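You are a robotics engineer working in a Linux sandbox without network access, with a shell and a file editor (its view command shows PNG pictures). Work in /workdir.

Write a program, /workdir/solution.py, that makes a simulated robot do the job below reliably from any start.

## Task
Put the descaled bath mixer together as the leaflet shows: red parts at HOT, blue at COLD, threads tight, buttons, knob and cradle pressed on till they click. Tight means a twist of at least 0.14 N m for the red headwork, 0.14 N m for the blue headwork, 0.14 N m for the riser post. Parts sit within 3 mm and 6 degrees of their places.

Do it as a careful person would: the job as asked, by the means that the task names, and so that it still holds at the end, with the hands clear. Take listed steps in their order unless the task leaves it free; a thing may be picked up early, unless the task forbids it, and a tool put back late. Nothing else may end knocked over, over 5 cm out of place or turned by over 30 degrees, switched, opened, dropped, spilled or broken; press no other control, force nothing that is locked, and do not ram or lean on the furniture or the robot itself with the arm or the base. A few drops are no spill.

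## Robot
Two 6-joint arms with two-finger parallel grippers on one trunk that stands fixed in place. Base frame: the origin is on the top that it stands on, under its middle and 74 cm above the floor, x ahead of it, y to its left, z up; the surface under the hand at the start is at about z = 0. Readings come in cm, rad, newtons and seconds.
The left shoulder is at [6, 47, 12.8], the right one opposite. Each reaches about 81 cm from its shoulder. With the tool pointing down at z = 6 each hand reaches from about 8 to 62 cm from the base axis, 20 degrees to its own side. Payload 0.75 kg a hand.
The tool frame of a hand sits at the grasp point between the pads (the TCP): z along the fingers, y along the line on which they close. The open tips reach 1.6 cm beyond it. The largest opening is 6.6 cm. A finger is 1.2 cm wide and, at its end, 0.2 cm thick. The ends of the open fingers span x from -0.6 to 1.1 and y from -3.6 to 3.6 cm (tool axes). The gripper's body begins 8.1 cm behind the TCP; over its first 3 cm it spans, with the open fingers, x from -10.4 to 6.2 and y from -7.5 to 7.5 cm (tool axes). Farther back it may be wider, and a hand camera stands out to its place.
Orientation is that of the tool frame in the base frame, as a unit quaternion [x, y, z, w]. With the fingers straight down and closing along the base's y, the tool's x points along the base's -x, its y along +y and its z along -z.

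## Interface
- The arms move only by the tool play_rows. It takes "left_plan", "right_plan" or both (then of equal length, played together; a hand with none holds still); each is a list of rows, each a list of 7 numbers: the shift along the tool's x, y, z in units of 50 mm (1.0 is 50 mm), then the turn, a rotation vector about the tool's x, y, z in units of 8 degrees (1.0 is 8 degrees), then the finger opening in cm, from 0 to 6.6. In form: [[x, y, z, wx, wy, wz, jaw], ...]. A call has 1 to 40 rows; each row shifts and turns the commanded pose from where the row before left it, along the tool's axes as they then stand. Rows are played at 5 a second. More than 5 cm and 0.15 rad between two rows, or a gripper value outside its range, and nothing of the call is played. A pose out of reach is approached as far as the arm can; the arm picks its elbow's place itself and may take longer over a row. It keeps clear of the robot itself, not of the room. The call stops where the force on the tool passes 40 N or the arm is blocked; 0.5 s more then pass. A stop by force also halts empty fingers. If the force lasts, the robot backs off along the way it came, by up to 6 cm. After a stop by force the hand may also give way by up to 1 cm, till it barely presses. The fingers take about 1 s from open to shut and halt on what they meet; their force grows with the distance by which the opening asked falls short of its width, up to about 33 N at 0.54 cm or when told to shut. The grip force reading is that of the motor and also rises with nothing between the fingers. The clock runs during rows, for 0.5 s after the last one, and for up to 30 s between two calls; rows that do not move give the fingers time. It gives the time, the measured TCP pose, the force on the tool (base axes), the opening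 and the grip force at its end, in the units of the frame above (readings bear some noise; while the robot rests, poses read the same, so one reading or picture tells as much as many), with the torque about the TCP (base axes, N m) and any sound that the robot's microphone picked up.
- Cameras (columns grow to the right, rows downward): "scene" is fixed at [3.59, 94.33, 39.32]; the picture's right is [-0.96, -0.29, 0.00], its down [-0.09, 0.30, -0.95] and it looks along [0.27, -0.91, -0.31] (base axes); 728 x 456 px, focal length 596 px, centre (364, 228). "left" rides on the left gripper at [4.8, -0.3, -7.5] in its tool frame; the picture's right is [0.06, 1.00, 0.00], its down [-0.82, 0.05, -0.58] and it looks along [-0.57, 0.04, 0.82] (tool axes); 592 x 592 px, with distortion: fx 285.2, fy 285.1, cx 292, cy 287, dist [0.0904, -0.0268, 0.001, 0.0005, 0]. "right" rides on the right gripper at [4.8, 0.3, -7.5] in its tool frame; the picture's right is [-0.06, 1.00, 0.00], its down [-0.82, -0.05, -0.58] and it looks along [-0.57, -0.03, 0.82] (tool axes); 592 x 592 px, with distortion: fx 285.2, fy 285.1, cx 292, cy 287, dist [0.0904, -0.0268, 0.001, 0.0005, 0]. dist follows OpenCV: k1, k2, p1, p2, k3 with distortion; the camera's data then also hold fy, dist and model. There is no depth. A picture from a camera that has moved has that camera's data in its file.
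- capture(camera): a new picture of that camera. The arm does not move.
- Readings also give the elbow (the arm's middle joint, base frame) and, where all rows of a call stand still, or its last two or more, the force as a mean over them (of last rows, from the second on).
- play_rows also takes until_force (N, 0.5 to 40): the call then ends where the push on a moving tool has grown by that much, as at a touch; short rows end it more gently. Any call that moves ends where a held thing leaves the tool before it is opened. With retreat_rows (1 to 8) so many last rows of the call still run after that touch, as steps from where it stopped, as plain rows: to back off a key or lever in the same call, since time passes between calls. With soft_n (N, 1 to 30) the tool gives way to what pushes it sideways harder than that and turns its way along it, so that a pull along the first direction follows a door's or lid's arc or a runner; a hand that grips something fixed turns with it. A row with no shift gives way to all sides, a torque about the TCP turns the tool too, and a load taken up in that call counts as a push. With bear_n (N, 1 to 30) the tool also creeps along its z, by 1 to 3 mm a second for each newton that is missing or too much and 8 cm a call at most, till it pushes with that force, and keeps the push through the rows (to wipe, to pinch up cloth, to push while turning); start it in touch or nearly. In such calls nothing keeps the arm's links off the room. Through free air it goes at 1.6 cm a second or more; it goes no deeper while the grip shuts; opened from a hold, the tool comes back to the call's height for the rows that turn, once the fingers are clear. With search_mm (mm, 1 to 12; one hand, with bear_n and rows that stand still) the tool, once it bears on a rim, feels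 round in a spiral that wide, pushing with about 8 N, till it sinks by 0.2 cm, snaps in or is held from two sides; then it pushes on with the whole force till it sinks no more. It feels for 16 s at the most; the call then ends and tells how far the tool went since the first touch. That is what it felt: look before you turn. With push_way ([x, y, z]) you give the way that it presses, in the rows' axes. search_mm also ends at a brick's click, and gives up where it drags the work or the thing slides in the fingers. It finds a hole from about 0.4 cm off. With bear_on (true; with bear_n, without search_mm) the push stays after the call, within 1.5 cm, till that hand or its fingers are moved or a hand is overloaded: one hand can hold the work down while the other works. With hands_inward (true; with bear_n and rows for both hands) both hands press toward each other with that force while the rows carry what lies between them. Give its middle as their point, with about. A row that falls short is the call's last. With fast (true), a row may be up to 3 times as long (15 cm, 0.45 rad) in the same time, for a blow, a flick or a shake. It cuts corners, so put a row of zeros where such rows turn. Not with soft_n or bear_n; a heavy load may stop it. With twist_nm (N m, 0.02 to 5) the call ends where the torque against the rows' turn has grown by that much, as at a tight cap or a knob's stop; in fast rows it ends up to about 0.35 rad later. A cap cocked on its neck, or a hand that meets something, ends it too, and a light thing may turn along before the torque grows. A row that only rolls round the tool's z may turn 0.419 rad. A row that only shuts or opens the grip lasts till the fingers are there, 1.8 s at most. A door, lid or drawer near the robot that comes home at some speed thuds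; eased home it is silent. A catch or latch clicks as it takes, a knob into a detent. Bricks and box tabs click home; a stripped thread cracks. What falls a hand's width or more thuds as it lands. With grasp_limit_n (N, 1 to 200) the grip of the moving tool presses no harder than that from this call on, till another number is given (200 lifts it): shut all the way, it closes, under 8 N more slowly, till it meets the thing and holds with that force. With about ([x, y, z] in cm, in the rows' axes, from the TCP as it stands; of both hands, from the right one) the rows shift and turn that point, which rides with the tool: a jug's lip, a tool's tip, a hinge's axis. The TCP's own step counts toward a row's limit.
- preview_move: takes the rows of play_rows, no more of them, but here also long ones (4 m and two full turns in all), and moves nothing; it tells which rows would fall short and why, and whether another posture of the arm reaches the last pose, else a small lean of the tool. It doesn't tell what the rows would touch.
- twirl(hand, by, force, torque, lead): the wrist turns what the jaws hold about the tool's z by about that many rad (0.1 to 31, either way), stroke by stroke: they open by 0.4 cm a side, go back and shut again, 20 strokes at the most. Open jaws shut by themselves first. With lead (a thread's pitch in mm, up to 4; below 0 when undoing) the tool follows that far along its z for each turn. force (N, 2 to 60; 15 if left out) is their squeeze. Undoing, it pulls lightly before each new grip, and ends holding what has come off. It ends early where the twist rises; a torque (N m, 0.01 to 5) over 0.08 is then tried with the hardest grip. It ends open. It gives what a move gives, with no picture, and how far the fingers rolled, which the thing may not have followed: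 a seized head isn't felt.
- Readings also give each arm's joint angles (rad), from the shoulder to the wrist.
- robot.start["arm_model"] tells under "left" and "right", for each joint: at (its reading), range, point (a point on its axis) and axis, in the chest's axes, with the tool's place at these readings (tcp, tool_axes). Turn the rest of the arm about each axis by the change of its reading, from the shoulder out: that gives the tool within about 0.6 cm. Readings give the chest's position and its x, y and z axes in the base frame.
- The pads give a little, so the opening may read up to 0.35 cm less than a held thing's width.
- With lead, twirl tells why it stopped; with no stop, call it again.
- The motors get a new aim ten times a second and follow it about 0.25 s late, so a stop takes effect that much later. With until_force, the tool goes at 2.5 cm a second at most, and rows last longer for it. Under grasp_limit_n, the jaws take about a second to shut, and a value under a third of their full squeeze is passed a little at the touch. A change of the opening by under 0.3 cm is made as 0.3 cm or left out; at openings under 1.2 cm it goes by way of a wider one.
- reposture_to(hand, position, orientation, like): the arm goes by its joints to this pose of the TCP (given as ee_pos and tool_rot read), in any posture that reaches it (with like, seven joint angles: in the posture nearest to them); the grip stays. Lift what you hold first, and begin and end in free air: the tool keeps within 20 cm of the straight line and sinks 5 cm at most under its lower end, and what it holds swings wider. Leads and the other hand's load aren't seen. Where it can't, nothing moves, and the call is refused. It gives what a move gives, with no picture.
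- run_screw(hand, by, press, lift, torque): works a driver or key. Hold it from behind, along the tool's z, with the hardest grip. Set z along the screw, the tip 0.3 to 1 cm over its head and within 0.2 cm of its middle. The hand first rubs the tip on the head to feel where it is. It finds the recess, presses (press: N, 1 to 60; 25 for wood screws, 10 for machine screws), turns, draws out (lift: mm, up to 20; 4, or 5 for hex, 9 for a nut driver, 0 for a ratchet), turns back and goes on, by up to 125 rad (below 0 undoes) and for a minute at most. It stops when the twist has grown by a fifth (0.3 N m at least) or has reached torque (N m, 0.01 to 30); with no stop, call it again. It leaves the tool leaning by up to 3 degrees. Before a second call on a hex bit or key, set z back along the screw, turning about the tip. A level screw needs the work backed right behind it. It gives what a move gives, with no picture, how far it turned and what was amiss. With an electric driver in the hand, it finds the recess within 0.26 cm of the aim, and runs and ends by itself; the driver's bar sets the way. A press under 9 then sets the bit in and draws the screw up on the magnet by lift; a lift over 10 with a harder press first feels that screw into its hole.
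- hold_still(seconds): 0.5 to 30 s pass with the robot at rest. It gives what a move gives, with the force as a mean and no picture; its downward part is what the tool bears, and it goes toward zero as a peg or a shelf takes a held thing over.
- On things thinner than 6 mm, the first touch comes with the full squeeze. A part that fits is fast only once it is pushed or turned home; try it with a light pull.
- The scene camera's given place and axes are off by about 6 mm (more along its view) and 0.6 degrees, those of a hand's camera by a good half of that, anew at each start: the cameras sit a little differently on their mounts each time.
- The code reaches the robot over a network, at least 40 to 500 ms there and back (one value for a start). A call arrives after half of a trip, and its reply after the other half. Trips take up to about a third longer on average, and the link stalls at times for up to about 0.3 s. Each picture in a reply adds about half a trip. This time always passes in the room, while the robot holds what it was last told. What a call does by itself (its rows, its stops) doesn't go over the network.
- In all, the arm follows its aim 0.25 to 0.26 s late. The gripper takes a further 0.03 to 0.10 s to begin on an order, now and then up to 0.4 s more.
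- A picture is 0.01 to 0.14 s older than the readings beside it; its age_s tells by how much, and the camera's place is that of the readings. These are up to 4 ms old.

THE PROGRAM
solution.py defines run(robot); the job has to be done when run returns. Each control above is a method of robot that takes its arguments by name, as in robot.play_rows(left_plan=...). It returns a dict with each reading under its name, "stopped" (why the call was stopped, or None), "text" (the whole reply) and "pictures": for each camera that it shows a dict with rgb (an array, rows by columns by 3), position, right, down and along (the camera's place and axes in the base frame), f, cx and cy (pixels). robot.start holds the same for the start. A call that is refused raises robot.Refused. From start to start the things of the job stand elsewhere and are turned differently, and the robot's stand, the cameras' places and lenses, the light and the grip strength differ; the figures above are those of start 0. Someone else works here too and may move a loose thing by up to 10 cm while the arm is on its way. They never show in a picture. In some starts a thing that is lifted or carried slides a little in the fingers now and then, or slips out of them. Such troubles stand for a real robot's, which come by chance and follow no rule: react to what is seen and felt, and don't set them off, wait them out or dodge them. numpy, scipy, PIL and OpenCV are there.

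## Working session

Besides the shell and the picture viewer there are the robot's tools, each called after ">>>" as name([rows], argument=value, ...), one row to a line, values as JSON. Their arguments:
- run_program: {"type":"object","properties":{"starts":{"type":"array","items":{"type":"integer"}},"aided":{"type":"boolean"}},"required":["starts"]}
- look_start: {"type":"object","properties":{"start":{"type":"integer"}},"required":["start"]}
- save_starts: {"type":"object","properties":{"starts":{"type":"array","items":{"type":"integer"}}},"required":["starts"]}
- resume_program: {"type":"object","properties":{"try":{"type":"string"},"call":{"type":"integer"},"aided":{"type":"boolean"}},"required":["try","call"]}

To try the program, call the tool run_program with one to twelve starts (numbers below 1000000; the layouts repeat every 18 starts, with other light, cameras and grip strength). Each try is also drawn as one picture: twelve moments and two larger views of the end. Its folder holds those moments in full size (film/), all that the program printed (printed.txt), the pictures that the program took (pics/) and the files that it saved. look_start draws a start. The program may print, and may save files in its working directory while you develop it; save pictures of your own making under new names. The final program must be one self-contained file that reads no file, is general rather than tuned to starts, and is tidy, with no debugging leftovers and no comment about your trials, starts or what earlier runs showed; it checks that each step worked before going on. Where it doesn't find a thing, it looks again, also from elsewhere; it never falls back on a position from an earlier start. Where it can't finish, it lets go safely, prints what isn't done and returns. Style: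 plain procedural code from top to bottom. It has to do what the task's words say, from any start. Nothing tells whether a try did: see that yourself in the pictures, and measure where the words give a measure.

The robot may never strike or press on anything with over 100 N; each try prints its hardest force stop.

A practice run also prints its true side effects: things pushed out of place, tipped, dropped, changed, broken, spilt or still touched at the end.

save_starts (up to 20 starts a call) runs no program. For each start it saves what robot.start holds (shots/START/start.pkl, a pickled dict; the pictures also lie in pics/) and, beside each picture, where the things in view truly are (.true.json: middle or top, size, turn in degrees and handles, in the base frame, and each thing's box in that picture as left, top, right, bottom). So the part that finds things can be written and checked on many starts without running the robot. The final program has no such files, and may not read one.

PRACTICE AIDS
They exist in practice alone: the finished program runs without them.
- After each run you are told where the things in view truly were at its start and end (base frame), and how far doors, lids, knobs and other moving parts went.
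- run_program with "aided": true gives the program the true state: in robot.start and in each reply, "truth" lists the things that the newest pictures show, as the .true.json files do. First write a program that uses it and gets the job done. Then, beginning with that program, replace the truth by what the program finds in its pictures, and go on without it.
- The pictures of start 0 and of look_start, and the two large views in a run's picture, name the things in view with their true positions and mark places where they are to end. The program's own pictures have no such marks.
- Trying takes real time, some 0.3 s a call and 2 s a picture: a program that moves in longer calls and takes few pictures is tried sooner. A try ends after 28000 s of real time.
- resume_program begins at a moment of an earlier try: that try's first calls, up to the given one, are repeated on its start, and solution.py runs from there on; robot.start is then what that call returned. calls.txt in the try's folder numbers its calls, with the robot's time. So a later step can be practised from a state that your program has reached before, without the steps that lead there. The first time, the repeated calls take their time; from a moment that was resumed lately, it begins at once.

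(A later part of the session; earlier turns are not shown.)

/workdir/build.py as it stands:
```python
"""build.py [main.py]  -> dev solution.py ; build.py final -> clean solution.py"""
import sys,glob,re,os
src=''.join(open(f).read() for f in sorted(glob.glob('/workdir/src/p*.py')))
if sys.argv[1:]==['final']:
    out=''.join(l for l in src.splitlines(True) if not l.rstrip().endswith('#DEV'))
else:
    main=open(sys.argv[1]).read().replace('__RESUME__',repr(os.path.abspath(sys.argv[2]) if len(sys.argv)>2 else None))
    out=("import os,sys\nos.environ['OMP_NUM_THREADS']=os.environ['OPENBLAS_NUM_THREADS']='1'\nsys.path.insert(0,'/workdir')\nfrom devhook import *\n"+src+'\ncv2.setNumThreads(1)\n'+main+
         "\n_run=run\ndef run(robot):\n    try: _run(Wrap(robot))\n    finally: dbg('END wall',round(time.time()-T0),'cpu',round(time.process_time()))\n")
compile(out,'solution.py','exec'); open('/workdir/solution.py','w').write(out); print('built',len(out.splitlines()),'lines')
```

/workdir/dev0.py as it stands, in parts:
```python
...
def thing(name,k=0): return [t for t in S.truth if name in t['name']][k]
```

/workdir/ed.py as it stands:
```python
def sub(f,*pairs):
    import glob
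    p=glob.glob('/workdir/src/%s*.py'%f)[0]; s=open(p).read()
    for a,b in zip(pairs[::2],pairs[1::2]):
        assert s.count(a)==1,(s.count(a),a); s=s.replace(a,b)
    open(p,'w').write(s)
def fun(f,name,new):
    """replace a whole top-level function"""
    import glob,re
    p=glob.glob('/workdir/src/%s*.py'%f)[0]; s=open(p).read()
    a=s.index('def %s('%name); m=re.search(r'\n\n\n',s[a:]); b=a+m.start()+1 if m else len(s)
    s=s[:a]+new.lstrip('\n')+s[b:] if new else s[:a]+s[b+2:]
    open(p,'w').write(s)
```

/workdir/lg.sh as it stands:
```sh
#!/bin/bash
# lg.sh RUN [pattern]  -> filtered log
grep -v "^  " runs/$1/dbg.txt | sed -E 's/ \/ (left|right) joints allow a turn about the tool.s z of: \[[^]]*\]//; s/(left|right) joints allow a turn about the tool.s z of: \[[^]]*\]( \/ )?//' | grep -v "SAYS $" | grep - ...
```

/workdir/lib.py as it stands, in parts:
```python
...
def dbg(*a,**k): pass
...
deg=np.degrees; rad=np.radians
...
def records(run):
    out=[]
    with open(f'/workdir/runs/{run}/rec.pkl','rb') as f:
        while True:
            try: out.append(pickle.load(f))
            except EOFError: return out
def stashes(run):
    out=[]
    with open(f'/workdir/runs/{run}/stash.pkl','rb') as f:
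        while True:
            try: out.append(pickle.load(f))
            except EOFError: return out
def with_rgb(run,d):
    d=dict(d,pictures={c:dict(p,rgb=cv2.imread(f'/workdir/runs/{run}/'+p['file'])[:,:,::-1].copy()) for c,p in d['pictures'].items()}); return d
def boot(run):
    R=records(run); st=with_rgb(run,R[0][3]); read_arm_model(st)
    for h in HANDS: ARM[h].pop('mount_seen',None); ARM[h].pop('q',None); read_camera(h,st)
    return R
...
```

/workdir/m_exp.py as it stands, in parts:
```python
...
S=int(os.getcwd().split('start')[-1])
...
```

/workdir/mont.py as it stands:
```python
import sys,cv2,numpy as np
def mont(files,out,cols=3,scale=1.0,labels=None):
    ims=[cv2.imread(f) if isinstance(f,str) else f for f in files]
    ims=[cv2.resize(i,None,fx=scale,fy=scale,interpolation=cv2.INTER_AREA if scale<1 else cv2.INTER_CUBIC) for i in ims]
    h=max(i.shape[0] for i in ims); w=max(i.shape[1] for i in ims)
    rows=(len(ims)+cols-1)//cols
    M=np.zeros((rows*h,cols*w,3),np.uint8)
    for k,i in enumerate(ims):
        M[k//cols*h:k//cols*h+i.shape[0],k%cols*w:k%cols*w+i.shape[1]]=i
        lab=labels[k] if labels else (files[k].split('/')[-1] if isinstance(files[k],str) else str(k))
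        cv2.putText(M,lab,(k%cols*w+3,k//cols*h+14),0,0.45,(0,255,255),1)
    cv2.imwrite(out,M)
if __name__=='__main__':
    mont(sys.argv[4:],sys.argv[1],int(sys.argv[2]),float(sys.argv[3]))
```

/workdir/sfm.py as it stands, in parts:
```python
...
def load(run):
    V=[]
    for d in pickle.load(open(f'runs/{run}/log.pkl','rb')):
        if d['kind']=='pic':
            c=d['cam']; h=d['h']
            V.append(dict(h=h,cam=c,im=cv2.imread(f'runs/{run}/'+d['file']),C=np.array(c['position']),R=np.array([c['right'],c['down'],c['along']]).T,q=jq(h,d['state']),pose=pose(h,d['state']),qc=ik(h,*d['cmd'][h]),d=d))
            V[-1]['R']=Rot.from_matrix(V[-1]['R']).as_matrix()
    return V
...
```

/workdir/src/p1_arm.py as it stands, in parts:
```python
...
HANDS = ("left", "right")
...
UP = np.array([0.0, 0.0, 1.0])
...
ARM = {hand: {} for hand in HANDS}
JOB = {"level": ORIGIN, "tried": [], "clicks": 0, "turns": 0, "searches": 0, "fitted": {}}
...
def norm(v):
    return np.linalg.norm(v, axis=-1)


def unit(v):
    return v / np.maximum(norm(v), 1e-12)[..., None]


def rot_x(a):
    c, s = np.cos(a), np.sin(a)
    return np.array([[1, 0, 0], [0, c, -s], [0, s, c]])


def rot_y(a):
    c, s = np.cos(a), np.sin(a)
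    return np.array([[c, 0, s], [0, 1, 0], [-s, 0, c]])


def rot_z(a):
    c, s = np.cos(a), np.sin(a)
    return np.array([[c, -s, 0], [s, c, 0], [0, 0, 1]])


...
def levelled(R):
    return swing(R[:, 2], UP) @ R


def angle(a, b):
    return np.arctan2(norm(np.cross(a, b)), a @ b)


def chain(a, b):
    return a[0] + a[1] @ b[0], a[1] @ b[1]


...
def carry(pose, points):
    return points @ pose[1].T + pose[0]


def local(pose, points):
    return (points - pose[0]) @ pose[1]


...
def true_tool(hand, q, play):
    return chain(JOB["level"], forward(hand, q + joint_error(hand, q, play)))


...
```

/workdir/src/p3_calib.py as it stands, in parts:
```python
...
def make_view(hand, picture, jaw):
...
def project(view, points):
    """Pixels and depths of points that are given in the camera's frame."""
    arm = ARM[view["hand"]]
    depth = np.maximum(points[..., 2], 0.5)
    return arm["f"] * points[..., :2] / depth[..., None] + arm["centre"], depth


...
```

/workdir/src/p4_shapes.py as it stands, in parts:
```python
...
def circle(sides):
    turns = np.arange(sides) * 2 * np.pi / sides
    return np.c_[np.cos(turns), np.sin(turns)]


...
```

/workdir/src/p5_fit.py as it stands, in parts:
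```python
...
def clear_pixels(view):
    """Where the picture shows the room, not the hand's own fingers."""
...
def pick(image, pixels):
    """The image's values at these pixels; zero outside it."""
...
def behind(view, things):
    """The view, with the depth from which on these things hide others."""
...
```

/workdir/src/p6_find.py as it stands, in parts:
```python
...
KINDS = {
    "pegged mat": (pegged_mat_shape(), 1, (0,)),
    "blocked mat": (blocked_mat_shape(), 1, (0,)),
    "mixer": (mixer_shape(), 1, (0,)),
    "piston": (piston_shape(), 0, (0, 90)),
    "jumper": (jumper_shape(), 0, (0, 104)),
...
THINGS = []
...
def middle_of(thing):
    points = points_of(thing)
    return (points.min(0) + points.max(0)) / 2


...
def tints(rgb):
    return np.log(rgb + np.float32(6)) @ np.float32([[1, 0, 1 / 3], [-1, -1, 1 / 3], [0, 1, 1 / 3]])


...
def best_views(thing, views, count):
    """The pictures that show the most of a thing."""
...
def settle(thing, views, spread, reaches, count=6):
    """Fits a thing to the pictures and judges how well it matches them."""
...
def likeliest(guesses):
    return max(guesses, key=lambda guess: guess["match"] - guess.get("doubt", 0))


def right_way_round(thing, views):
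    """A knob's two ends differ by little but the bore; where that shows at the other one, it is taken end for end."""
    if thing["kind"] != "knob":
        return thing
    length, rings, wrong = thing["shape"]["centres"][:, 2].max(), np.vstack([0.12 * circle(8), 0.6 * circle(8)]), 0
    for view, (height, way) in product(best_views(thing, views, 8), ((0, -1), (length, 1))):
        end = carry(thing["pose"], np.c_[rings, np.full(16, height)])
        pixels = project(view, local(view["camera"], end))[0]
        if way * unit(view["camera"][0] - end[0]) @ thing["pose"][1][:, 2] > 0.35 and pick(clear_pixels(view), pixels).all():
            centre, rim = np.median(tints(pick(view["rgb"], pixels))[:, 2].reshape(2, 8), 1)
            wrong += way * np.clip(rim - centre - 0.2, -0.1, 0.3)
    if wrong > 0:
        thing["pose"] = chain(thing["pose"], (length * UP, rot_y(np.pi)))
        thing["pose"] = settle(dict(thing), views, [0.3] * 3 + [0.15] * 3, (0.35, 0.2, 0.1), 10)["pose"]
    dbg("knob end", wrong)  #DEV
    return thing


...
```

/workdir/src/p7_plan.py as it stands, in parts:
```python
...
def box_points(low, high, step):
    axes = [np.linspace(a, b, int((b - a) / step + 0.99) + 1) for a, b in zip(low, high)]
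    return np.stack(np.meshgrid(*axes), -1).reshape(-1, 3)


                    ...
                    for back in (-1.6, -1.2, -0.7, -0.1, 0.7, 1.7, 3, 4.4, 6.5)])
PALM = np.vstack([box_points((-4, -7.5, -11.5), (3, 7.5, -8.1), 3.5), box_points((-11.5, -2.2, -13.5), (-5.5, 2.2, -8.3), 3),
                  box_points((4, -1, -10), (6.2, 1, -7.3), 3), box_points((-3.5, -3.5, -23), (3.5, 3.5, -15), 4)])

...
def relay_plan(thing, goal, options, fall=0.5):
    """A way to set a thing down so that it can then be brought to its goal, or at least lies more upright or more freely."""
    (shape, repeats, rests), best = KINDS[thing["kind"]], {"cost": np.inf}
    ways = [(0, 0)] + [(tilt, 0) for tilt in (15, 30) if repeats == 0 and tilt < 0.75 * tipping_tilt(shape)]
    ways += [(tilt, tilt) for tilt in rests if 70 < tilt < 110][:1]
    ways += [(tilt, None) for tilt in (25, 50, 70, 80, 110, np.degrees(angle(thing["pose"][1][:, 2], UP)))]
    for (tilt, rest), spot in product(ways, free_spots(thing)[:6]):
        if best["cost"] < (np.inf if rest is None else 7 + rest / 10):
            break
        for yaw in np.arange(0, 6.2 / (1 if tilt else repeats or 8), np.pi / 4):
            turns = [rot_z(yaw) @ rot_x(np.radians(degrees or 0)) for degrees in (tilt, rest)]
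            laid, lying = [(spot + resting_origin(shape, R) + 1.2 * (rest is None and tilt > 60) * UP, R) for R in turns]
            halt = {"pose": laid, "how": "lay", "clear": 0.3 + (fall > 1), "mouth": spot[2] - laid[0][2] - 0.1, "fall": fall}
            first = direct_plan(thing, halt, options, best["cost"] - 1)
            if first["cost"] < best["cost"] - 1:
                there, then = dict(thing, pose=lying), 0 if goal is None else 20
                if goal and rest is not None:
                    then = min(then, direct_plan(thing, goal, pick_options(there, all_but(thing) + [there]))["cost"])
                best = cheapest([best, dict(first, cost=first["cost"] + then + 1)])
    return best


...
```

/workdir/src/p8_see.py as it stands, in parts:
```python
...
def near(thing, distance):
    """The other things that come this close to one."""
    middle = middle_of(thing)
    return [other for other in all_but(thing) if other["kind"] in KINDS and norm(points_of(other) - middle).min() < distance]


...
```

```bash
cd /workdir && cat > t_flip2.py <<'E'
from lib import *
for f in sorted(glob.glob('runs/01[68]*/dbg.txt')+glob.glob('runs/02[0-2]*/dbg.txt'))[int(sys.argv[1])::2]:
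    run=f.split('/')[1]; base=run if run[:3] not in('020','021') else '018_start206'
    L=[l for l in open(f).read().splitlines() if '] TRUE take handle' in l][:6]
    R={r[0]:r for r in records(run)}; S={n:k for n,kind,k in stashes(run) if kind=='view'}; boot(base)
    for l in L:
        n=int(l.split()[0][1:]); tilt=int(l.split('tilt')[1].split()[0]); k=S[n]
        A,TT,J,_,m=pickle.load(open([f for f in sorted(glob.glob(f'runs/{run}/state*.pkl')) if int(f[-8:-4])<=n][-1],'rb'))
        for h in HANDS: ARM[h].update(A[h])
        for t in TT: t['shape']=t['shape'] or KINDS[t['kind']][0]
        THINGS[:]=TT; JOB.update(J); h=k['hand']; ARM[h]['play']=k['play']; v=make_view(h,with_rgb(run,R[n][3])['pictures'][h],k['jaw'])
        t=min([t for t in THINGS if t['kind']=='handle'],key=lambda t:norm(middle_of(t)-true_tool(h,v['q'],v['play'])[0]))
        if t['pose'][0][2]>6: continue
        W=[behind(v,near(t,6))]
        up=t['pose'] if t['pose'][1][2,2]>0 else chain(t['pose'],(2*UP,rot_y(np.pi))); a=angle(up[1][:,2],UP)
        if a<0.1: up=up[0],levelled(up[1])
        Q=[settle(dict(t,pose=pose),W,[0.3]*3+[0.003,0.003,0.1],(0.35,0.2,0.1),10) for pose in (up,chain(up,(2*UP,rot_y(np.pi))))]
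        print(run[:3],run[9:],n,'true',tilt,'diff %.3f'%(Q[0]['edges']-Q[1]['edges']),'view %d'%deg(angle(v['camera'][0]-middle_of(t),up[1][:,2])),'est tilt %d'%deg(a),flush=True)
E
(python3 t_flip2.py 0 > a.txt 2>&1 & python3 t_flip2.py 1 > b.txt 2>&1; wait); cat a.txt b.txt | sort -k7 -n | awk 'NR<=24||NR%8==0'; cat a.txt b.txt | wc -l; grep " 218 " a.txt b.txt
```

```text
020 206 11 true 180 diff -0.133 view 24 est tilt 0
020 206 60 true 180 diff -0.126 view 24 est tilt 1
020 206 35 true 180 diff -0.037 view 11 est tilt 0
022 221 299 true 0 diff -0.035 view 17 est tilt 0
021 206 97 true 0 diff -0.032 view 18 est tilt 0
018 2031 379 true 0 diff -0.028 view 17 est tilt 0
022 216 324 true 0 diff -0.026 view 18 est tilt 0
016 123 376 true 0 diff -0.020 view 19 est tilt 0
018 195 394 true 0 diff -0.017 view 15 est tilt 1
018 3040 330 true 0 diff -0.017 view 16 est tilt 0
022 223 300 true 0 diff -0.015 view 19 est tilt 0
016 133 400 true 26 diff -0.006 view 3 est tilt 26
016 134 371 true 0 diff -0.002 view 4 est tilt 0
018 206 353 true 0 diff 0.003 view 4 est tilt 0
016 121 379 true 0 diff 0.005 view 18 est tilt 0
016 129 374 true 0 diff 0.006 view 17 est tilt 0
016 130 372 true 0 diff 0.007 view 17 est tilt 0
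022 224 340 true 0 diff 0.009 view 3 est tilt 0
018 206 318 true 0 diff 0.010 view 5 est tilt 0
022 224 312 true 0 diff 0.011 view 4 est tilt 0
016 135 348 true 0 diff 0.012 view 17 est tilt 0
022 227 302 true 0 diff 0.014 view 3 est tilt 0
018 206 333 true 0 diff 0.015 view 4 est tilt 0
022 221 322 true 4 diff 0.015 view 11 est tilt 0
016 125 393 true 0 diff 0.027 view 20 est tilt 0
016 131 355 true 4 diff 0.032 view 13 est tilt 0
018 197 366 true 0 diff 0.045 view 21 est tilt 0
022 225 316 true 0 diff 0.056 view 18 est tilt 0
018 193 357 true 0 diff 0.068 view 17 est tilt 1
018 2031 402 true 0 diff 0.073 view 17 est tilt 0
016 131 379 true 0 diff 0.080 view 20 est tilt 0
018 2031 356 true 0 diff 0.087 view 19 est tilt 0
018 1021 377 true 0 diff 0.101 view 19 est tilt 0
016 120 391 true 0 diff 0.126 view 17 est tilt 0
108
a.txt:022 218 316 true 0 diff 0.061 view 17 est tilt 0
a.txt:022 218 336 true 0 diff 0.074 view 25 est tilt 0
a.txt:022 218 353 true 0 diff 0.031 view 1 est tilt 1
a.txt:022 218 358 true 0 diff 0.029 view 2 est tilt 1
a.txt:022 218 364 true 0 diff 0.045 view 0 est tilt 1
a.txt:022 218 369 true 0 diff 0.041 view 1 est tilt 2
```

```bash
cd /workdir && python3 - <<'E'
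from ed import *
fun('p6','right_way_round','''def knob_way_round(thing, views):
    """A knob's two ends differ by little but the bore; where that shows at the other one, it is taken end for end."""
    length, rings, wrong = thing["shape"]["centres"][:, 2].max(), np.vstack([0.12 * circle(8), 0.6 * circle(8)]), 0
    for view, (height, way) in product(best_views(thing, views, 8), ((0, -1), (length, 1))):
        end = carry(thing["pose"], np.c_[rings, np.full(16, height)])
        pixels = project(view, local(view["camera"], end))[0]
        if way * unit(view["camera"][0] - end[0]) @ thing["pose"][1][:, 2] > 0.35 and pick(clear_pixels(view), pixels).all():
            centre, rim = np.median(tints(pick(view["rgb"], pixels))[:, 2].reshape(2, 8), 1)
            wrong += way * np.clip(rim - centre - 0.2, -0.1, 0.3)
    dbg("knob end", wrong)  #DEV
    if wrong <= 0:
        return thing["pose"]
    turned = dict(thing, pose=chain(thing["pose"], (length * UP, rot_y(np.pi))))
    return settle(turned, views, [0.3] * 3 + [0.15] * 3, (0.35, 0.2, 0.1), 10)["pose"]


def handle_way_round(thing, views):
    """A level handle's two sides differ by little but the height of its spokes; in doubt it is taken as upright."""
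    middle, (x, y, _) = carry(thing["pose"], UP), thing["pose"][1][:, 0]
    turns = [rot_z(np.arctan2(y, x)) @ rot_x(tilt) for tilt in (0, np.pi)]
    sides = [dict(thing, pose=(middle - R[:, 2], R), doubt=doubt) for R, doubt in zip(turns, (0, 0.01))]
    return likeliest(settle(side, views, [0.3] * 3 + [0.003, 0.003, 0.1], (0.35, 0.2, 0.1), 10) for side in sides)["pose"]


def right_way_round(thing, views):
    if thing["kind"] == "knob":
        thing["pose"] = knob_way_round(thing, views)
    if thing["kind"] == "handle" and abs(thing["pose"][1][2, 2]) > 0.995 and thing["pose"][0][2] < 6:
        thing["pose"] = handle_way_round(thing, views)
    return thing
''')
sub('p7','''PALM = np.vstack([box_points((-4, -7.5, -11.5), (3, 7.5, -8.1), 3.5), box_points((-11.5, -2.2, -13.5), (-5.5, 2.2, -8.3), 3),
                  box_points((4, -1, -10), (6.2, 1, -7.3), 3), box_points((-3.5, -3.5, -23), (3.5, 3.5, -15), 4)])''',
'''PALM = np.vstack([box_points((-4, -7.5, -8.1), (3, 7.5, -8.1), 1.4), box_points((-4, -7.5, -11), (3, 7.5, -11), 3),
                  box_points((-11.5, -2.2, -8.3), (-5.5, 2.2, -8.3), 1.5), box_points((-11.5, -2.2, -13.5), (-5.5, 2.2, -11), 3),
                  box_points((4, -1, -10), (6.2, 1, -7.3), 1.4), box_points((-3.5, -3.5, -23), (3.5, 3.5, -15), 4)])''',
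'(np.inf if rest is None else 7 + rest / 10)','(32 if rest is None else 7 + rest / 10)')
E
cat t_plan2.py; ./lg.sh 022_start222 "PLAN|SETBACK|FOUND|SHOVE|blocked" 150 | tail -50
```

```text
from t_plan import *
import t_plan
t_plan.fix_to_mixer=join_to_mixer
for r in sys.argv[1:]:
    run=r[5:]; load_snap(run,int(sorted(glob.glob(r+'/state*'))[0][-8:-4])); JOB['fitted']={}; t0=time.time(); o=plan_all(); print(run,'%.0fs'%(time.time()-t0),o,flush=True)
[38 84s] PLAN piston 0.629 piston direct left (1, 0, -10) [38.39 25.97  2.4 ]
[57 151s] PLAN jumper 0.951 jumper direct left (1, 0, 10) [25.5  31.48  2.3 ]
[75 191s] PLAN jumper 10.8 jumper relay left (2, 0.35, -80) [22.45 39.31  0.93]
[99 277s] FOUND jumper [19.32 10.06  1.72] 0.619 0.725
[99 277s] PLAN jumper 0.951 jumper direct left (1, 0, 10) [19.32 10.06  1.5 ]
[119 323s] PLAN red headwork 0.33 red headwork direct left (0, 0, 0) [37.48 31.75  4.2 ]
[200 496s] PLAN blue headwork 3.55 blue headwork direct left (1, 0, -90) [38.13 18.8   2.12]
[208 519s] SETBACK the part has moved in the fingers
[208 519s] REPLAN 2.85 False
[224 562s] FOUND blue headwork [14.37  6.57  1.62] 74.3 0.663
[224 562s] PLAN blue headwork 1.23 blue headwork direct right (1, 0, 70) [14.37  6.57  1.63]
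[293 726s] PLAN shroud 0.393 shroud direct left (0, 0, -10) [31.43 28.8   2.35]
[315 775s] PLAN shroud 0.426 shroud direct left (0, 0, 10) [18.56 28.51  1.94]
[336 817s] PLAN handle 1.94 handle direct right (0, 0.35, -10) [ 21.85 -33.92   1.8 ]
[357 865s] PLAN handle 0.951 handle direct right (0, 0, 10) [ 24.5  -24.47   1.8 ]
[378 905s] PLAN knob 0.0611 knob direct left (0, 0, 0) [28.24 19.03  1.9 ]
[399 950s] PLAN red button 0.397 red button direct left (1, 0, -10) [23.22 22.14  1.5 ]
[417 984s] PLAN blue button 1.44 blue button direct left (1, 0, -60) [18.09 16.64  1.06]
[448 1048s] PLAN riser 0.219 riser direct right (1, 0, 0) [ 30.48 -26.28   6.15]
[519 1204s] PLAN cradle 0.439 cradle direct right (0, 0, -10) [ 30.6  -37.83   3.03]
[552 1267s] PLAN handset 0.593 handset direct right (0, 0, 80) [ 38.17 -32.77   3.26]
[579 1329s] FOUND handset [26.94 -0.08 19.64] 7.76 0.652
[579 1329s] PLAN handset 0.86 handset direct right (0, 0, -70) [26.94 -0.08 19.64]
[609 1430s] FOUND handset [27.18  0.05 19.68] 5.5 0.652
[609 1430s] PLAN handset 1.49 handset direct left (0, 0, -100) [27.18  0.05 19.68]
[637 1513s] FOUND handset [27.21 -0.08 19.62] 9.06 0.655
[637 1513s] PLAN handset 2.66 handset direct left (0, 0.35, 100) [27.21 -0.08 19.62]
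[665 1599s] FOUND handset [27.11  0.04 19.73] 6.4 0.669
[665 1599s] PLAN handset 2.96 handset direct left (0, 0.35, 60) [27.11  0.04 19.73]
[693 1698s] FOUND handset [27.44  0.03 19.71] 8.84 0.652
[693 1698s] PLAN handset 4.25 handset direct right (0, 0.35, -110) [27.44  0.03 19.71]
[721 1788s] FOUND handset [27.06  0.29 19.63] 9.27 0.648
[721 1788s] PLAN handset 4.11 handset direct right (0, 0, 80) [27.06  0.29 19.63]
[748 1876s] FOUND handset [27.07  0.47 19.71] 8.88 0.667
[748 1876s] PLAN handset 5.99 handset direct right (0, 0.35, 110) [27.07  0.47 19.71]
[776 1963s] FOUND handset [27.04  0.22 19.68] 6.1 0.647
[776 1963s] PLAN handset 6.94 handset direct left (0, 0, -50) [27.04  0.22 19.68]
[791 2021s] TRUE blocked at 0.42 handset [ 0.17  0.04 21.26] tilt 3 yaw 0 mixer [24.8, 1.3, 4.6] -164
[808 2052s] FOUND handset [27.21  0.19 19.7 ] 2.29 0.656
```

```bash
cd /workdir; ls; python3 build.py final; python3 lint.py | grep -v shadows; wc -l solution.py src/*; df -h . | tail -1; ls runs | head -100
```

```text
__pycache__
a.txt
b.txt
base0.py
bench.py
boot.py
build.py
col.pkl
crops.py
crops2.py
dev0.py
devhook.py
e1.py
e2.py
e3.py
e4.py
e5.py
e6.py
ed.py
errm.py
find0.txt
find1.txt
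find4.txt
find5.txt
fing.pkl
flip.pkl
fr.py
gt.py
held.pkl
held3_0.pkl
held3_1.pkl
held_0.pkl
held_1.pkl
inst_button.pkl
inst_cradle.pkl
inst_handle.pkl
inst_handset.pkl
inst_headwork.pkl
inst_jumper.pkl
inst_knob.pkl
inst_mixer.pkl
inst_piston.pkl
inst_riser.pkl
inst_shroud.pkl
kin.py
kin0.py
lg.sh
lib.py
lint.py
m_dev.py
m_exp.py
m_fric.py
m_map.py
m_shove.py
m_survey.py
mats.pkl
mont.py
old
pics
r.sh
refine.py
runs
sfm.py
shots
solution.py
src
st.sh
start0
t_a.py
t_ag.py
t_b.py
t_b2.py
t_b3.py
t_bias.py
t_c.py
t_cal.py
t_cloud.py
t_col.py
t_col2.py
t_e.py
t_end.py
t_f2.py
t_f3.py
t_fall.py
t_find.py
t_find2.py
t_fing.py
t_fing2.py
t_fing3.py
t_flip.py
t_flip0.py
t_flip2.py
t_fol.py
t_force.py
t_fr.py
t_grip.py
t_grp.py
t_h.py
t_held0.py
t_held1.py
t_held2.py
t_held3.py
t_held4.py
t_held5.py
t_hs.py
t_knob.py
t_knob2.py
t_leaf.py
t_lr.py
t_map.py
t_mat.py
t_peg.py
t_plan.py
t_plan2.py
t_rank.py
t_rank0.py
t_rank2.py
t_reach.py
t_rect.py
t_roll.py
t_slip.py
t_t.py
t_tw.py
t_v.py
t_x.py
tab.py
v
built 2357 lines
unused top: ['run']
long []
  2357 solution.py
   202 src/p1_arm.py
   175 src/p2_motion.py
   217 src/p3_calib.py
   167 src/p4_shapes.py
   178 src/p5_fit.py
   357 src/p6_find.py
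   356 src/p7_plan.py
   230 src/p8_see.py
   519 src/p9_job.py
  4758 total
/dev/vda        252G   48G   35G  59% /
002_start1
003_start0
004_start0
005_start0
005_start11
005_start2
006_start1
006_start14
007_start0
007_start1
007_start11
007_start2
007_start3
007_start5
007_start7
007_start9
008_start0
008_start1
008_start2
008_start3
009_start0
009_start11
009_start2
009_start3
009_start5
009_start9
010_start10
010_start12
010_start13
010_start4
010_start6
010_start8
011_start0
011_start1
011_start2
011_start4
012_start18
012_start21
012_start26
012_start33
012_start35
012_start50
013_start15
013_start16
013_start17
013_start19
013_start20
013_start22
013_start24
013_start25
013_start28
013_start44
014_start29
014_start36
014_start39
014_start41
014_start45
014_start48
015_start108
015_start109
015_start110
015_start111
015_start112
015_start113
015_start114
015_start115
015_start116
015_start117
015_start118
015_start119
016_start120
016_start121
016_start122
016_start123
016_start124
016_start125
016_start129
016_start130
016_start131
016_start133
016_start134
016_start135
017_start180
017_start181
017_start182
017_start183
017_start184
017_start185
017_start186
017_start187
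017_start188
017_start189
017_start190
017_start191
018_start1021
018_start192
018_start193
018_start194
018_start195
018_start196
```

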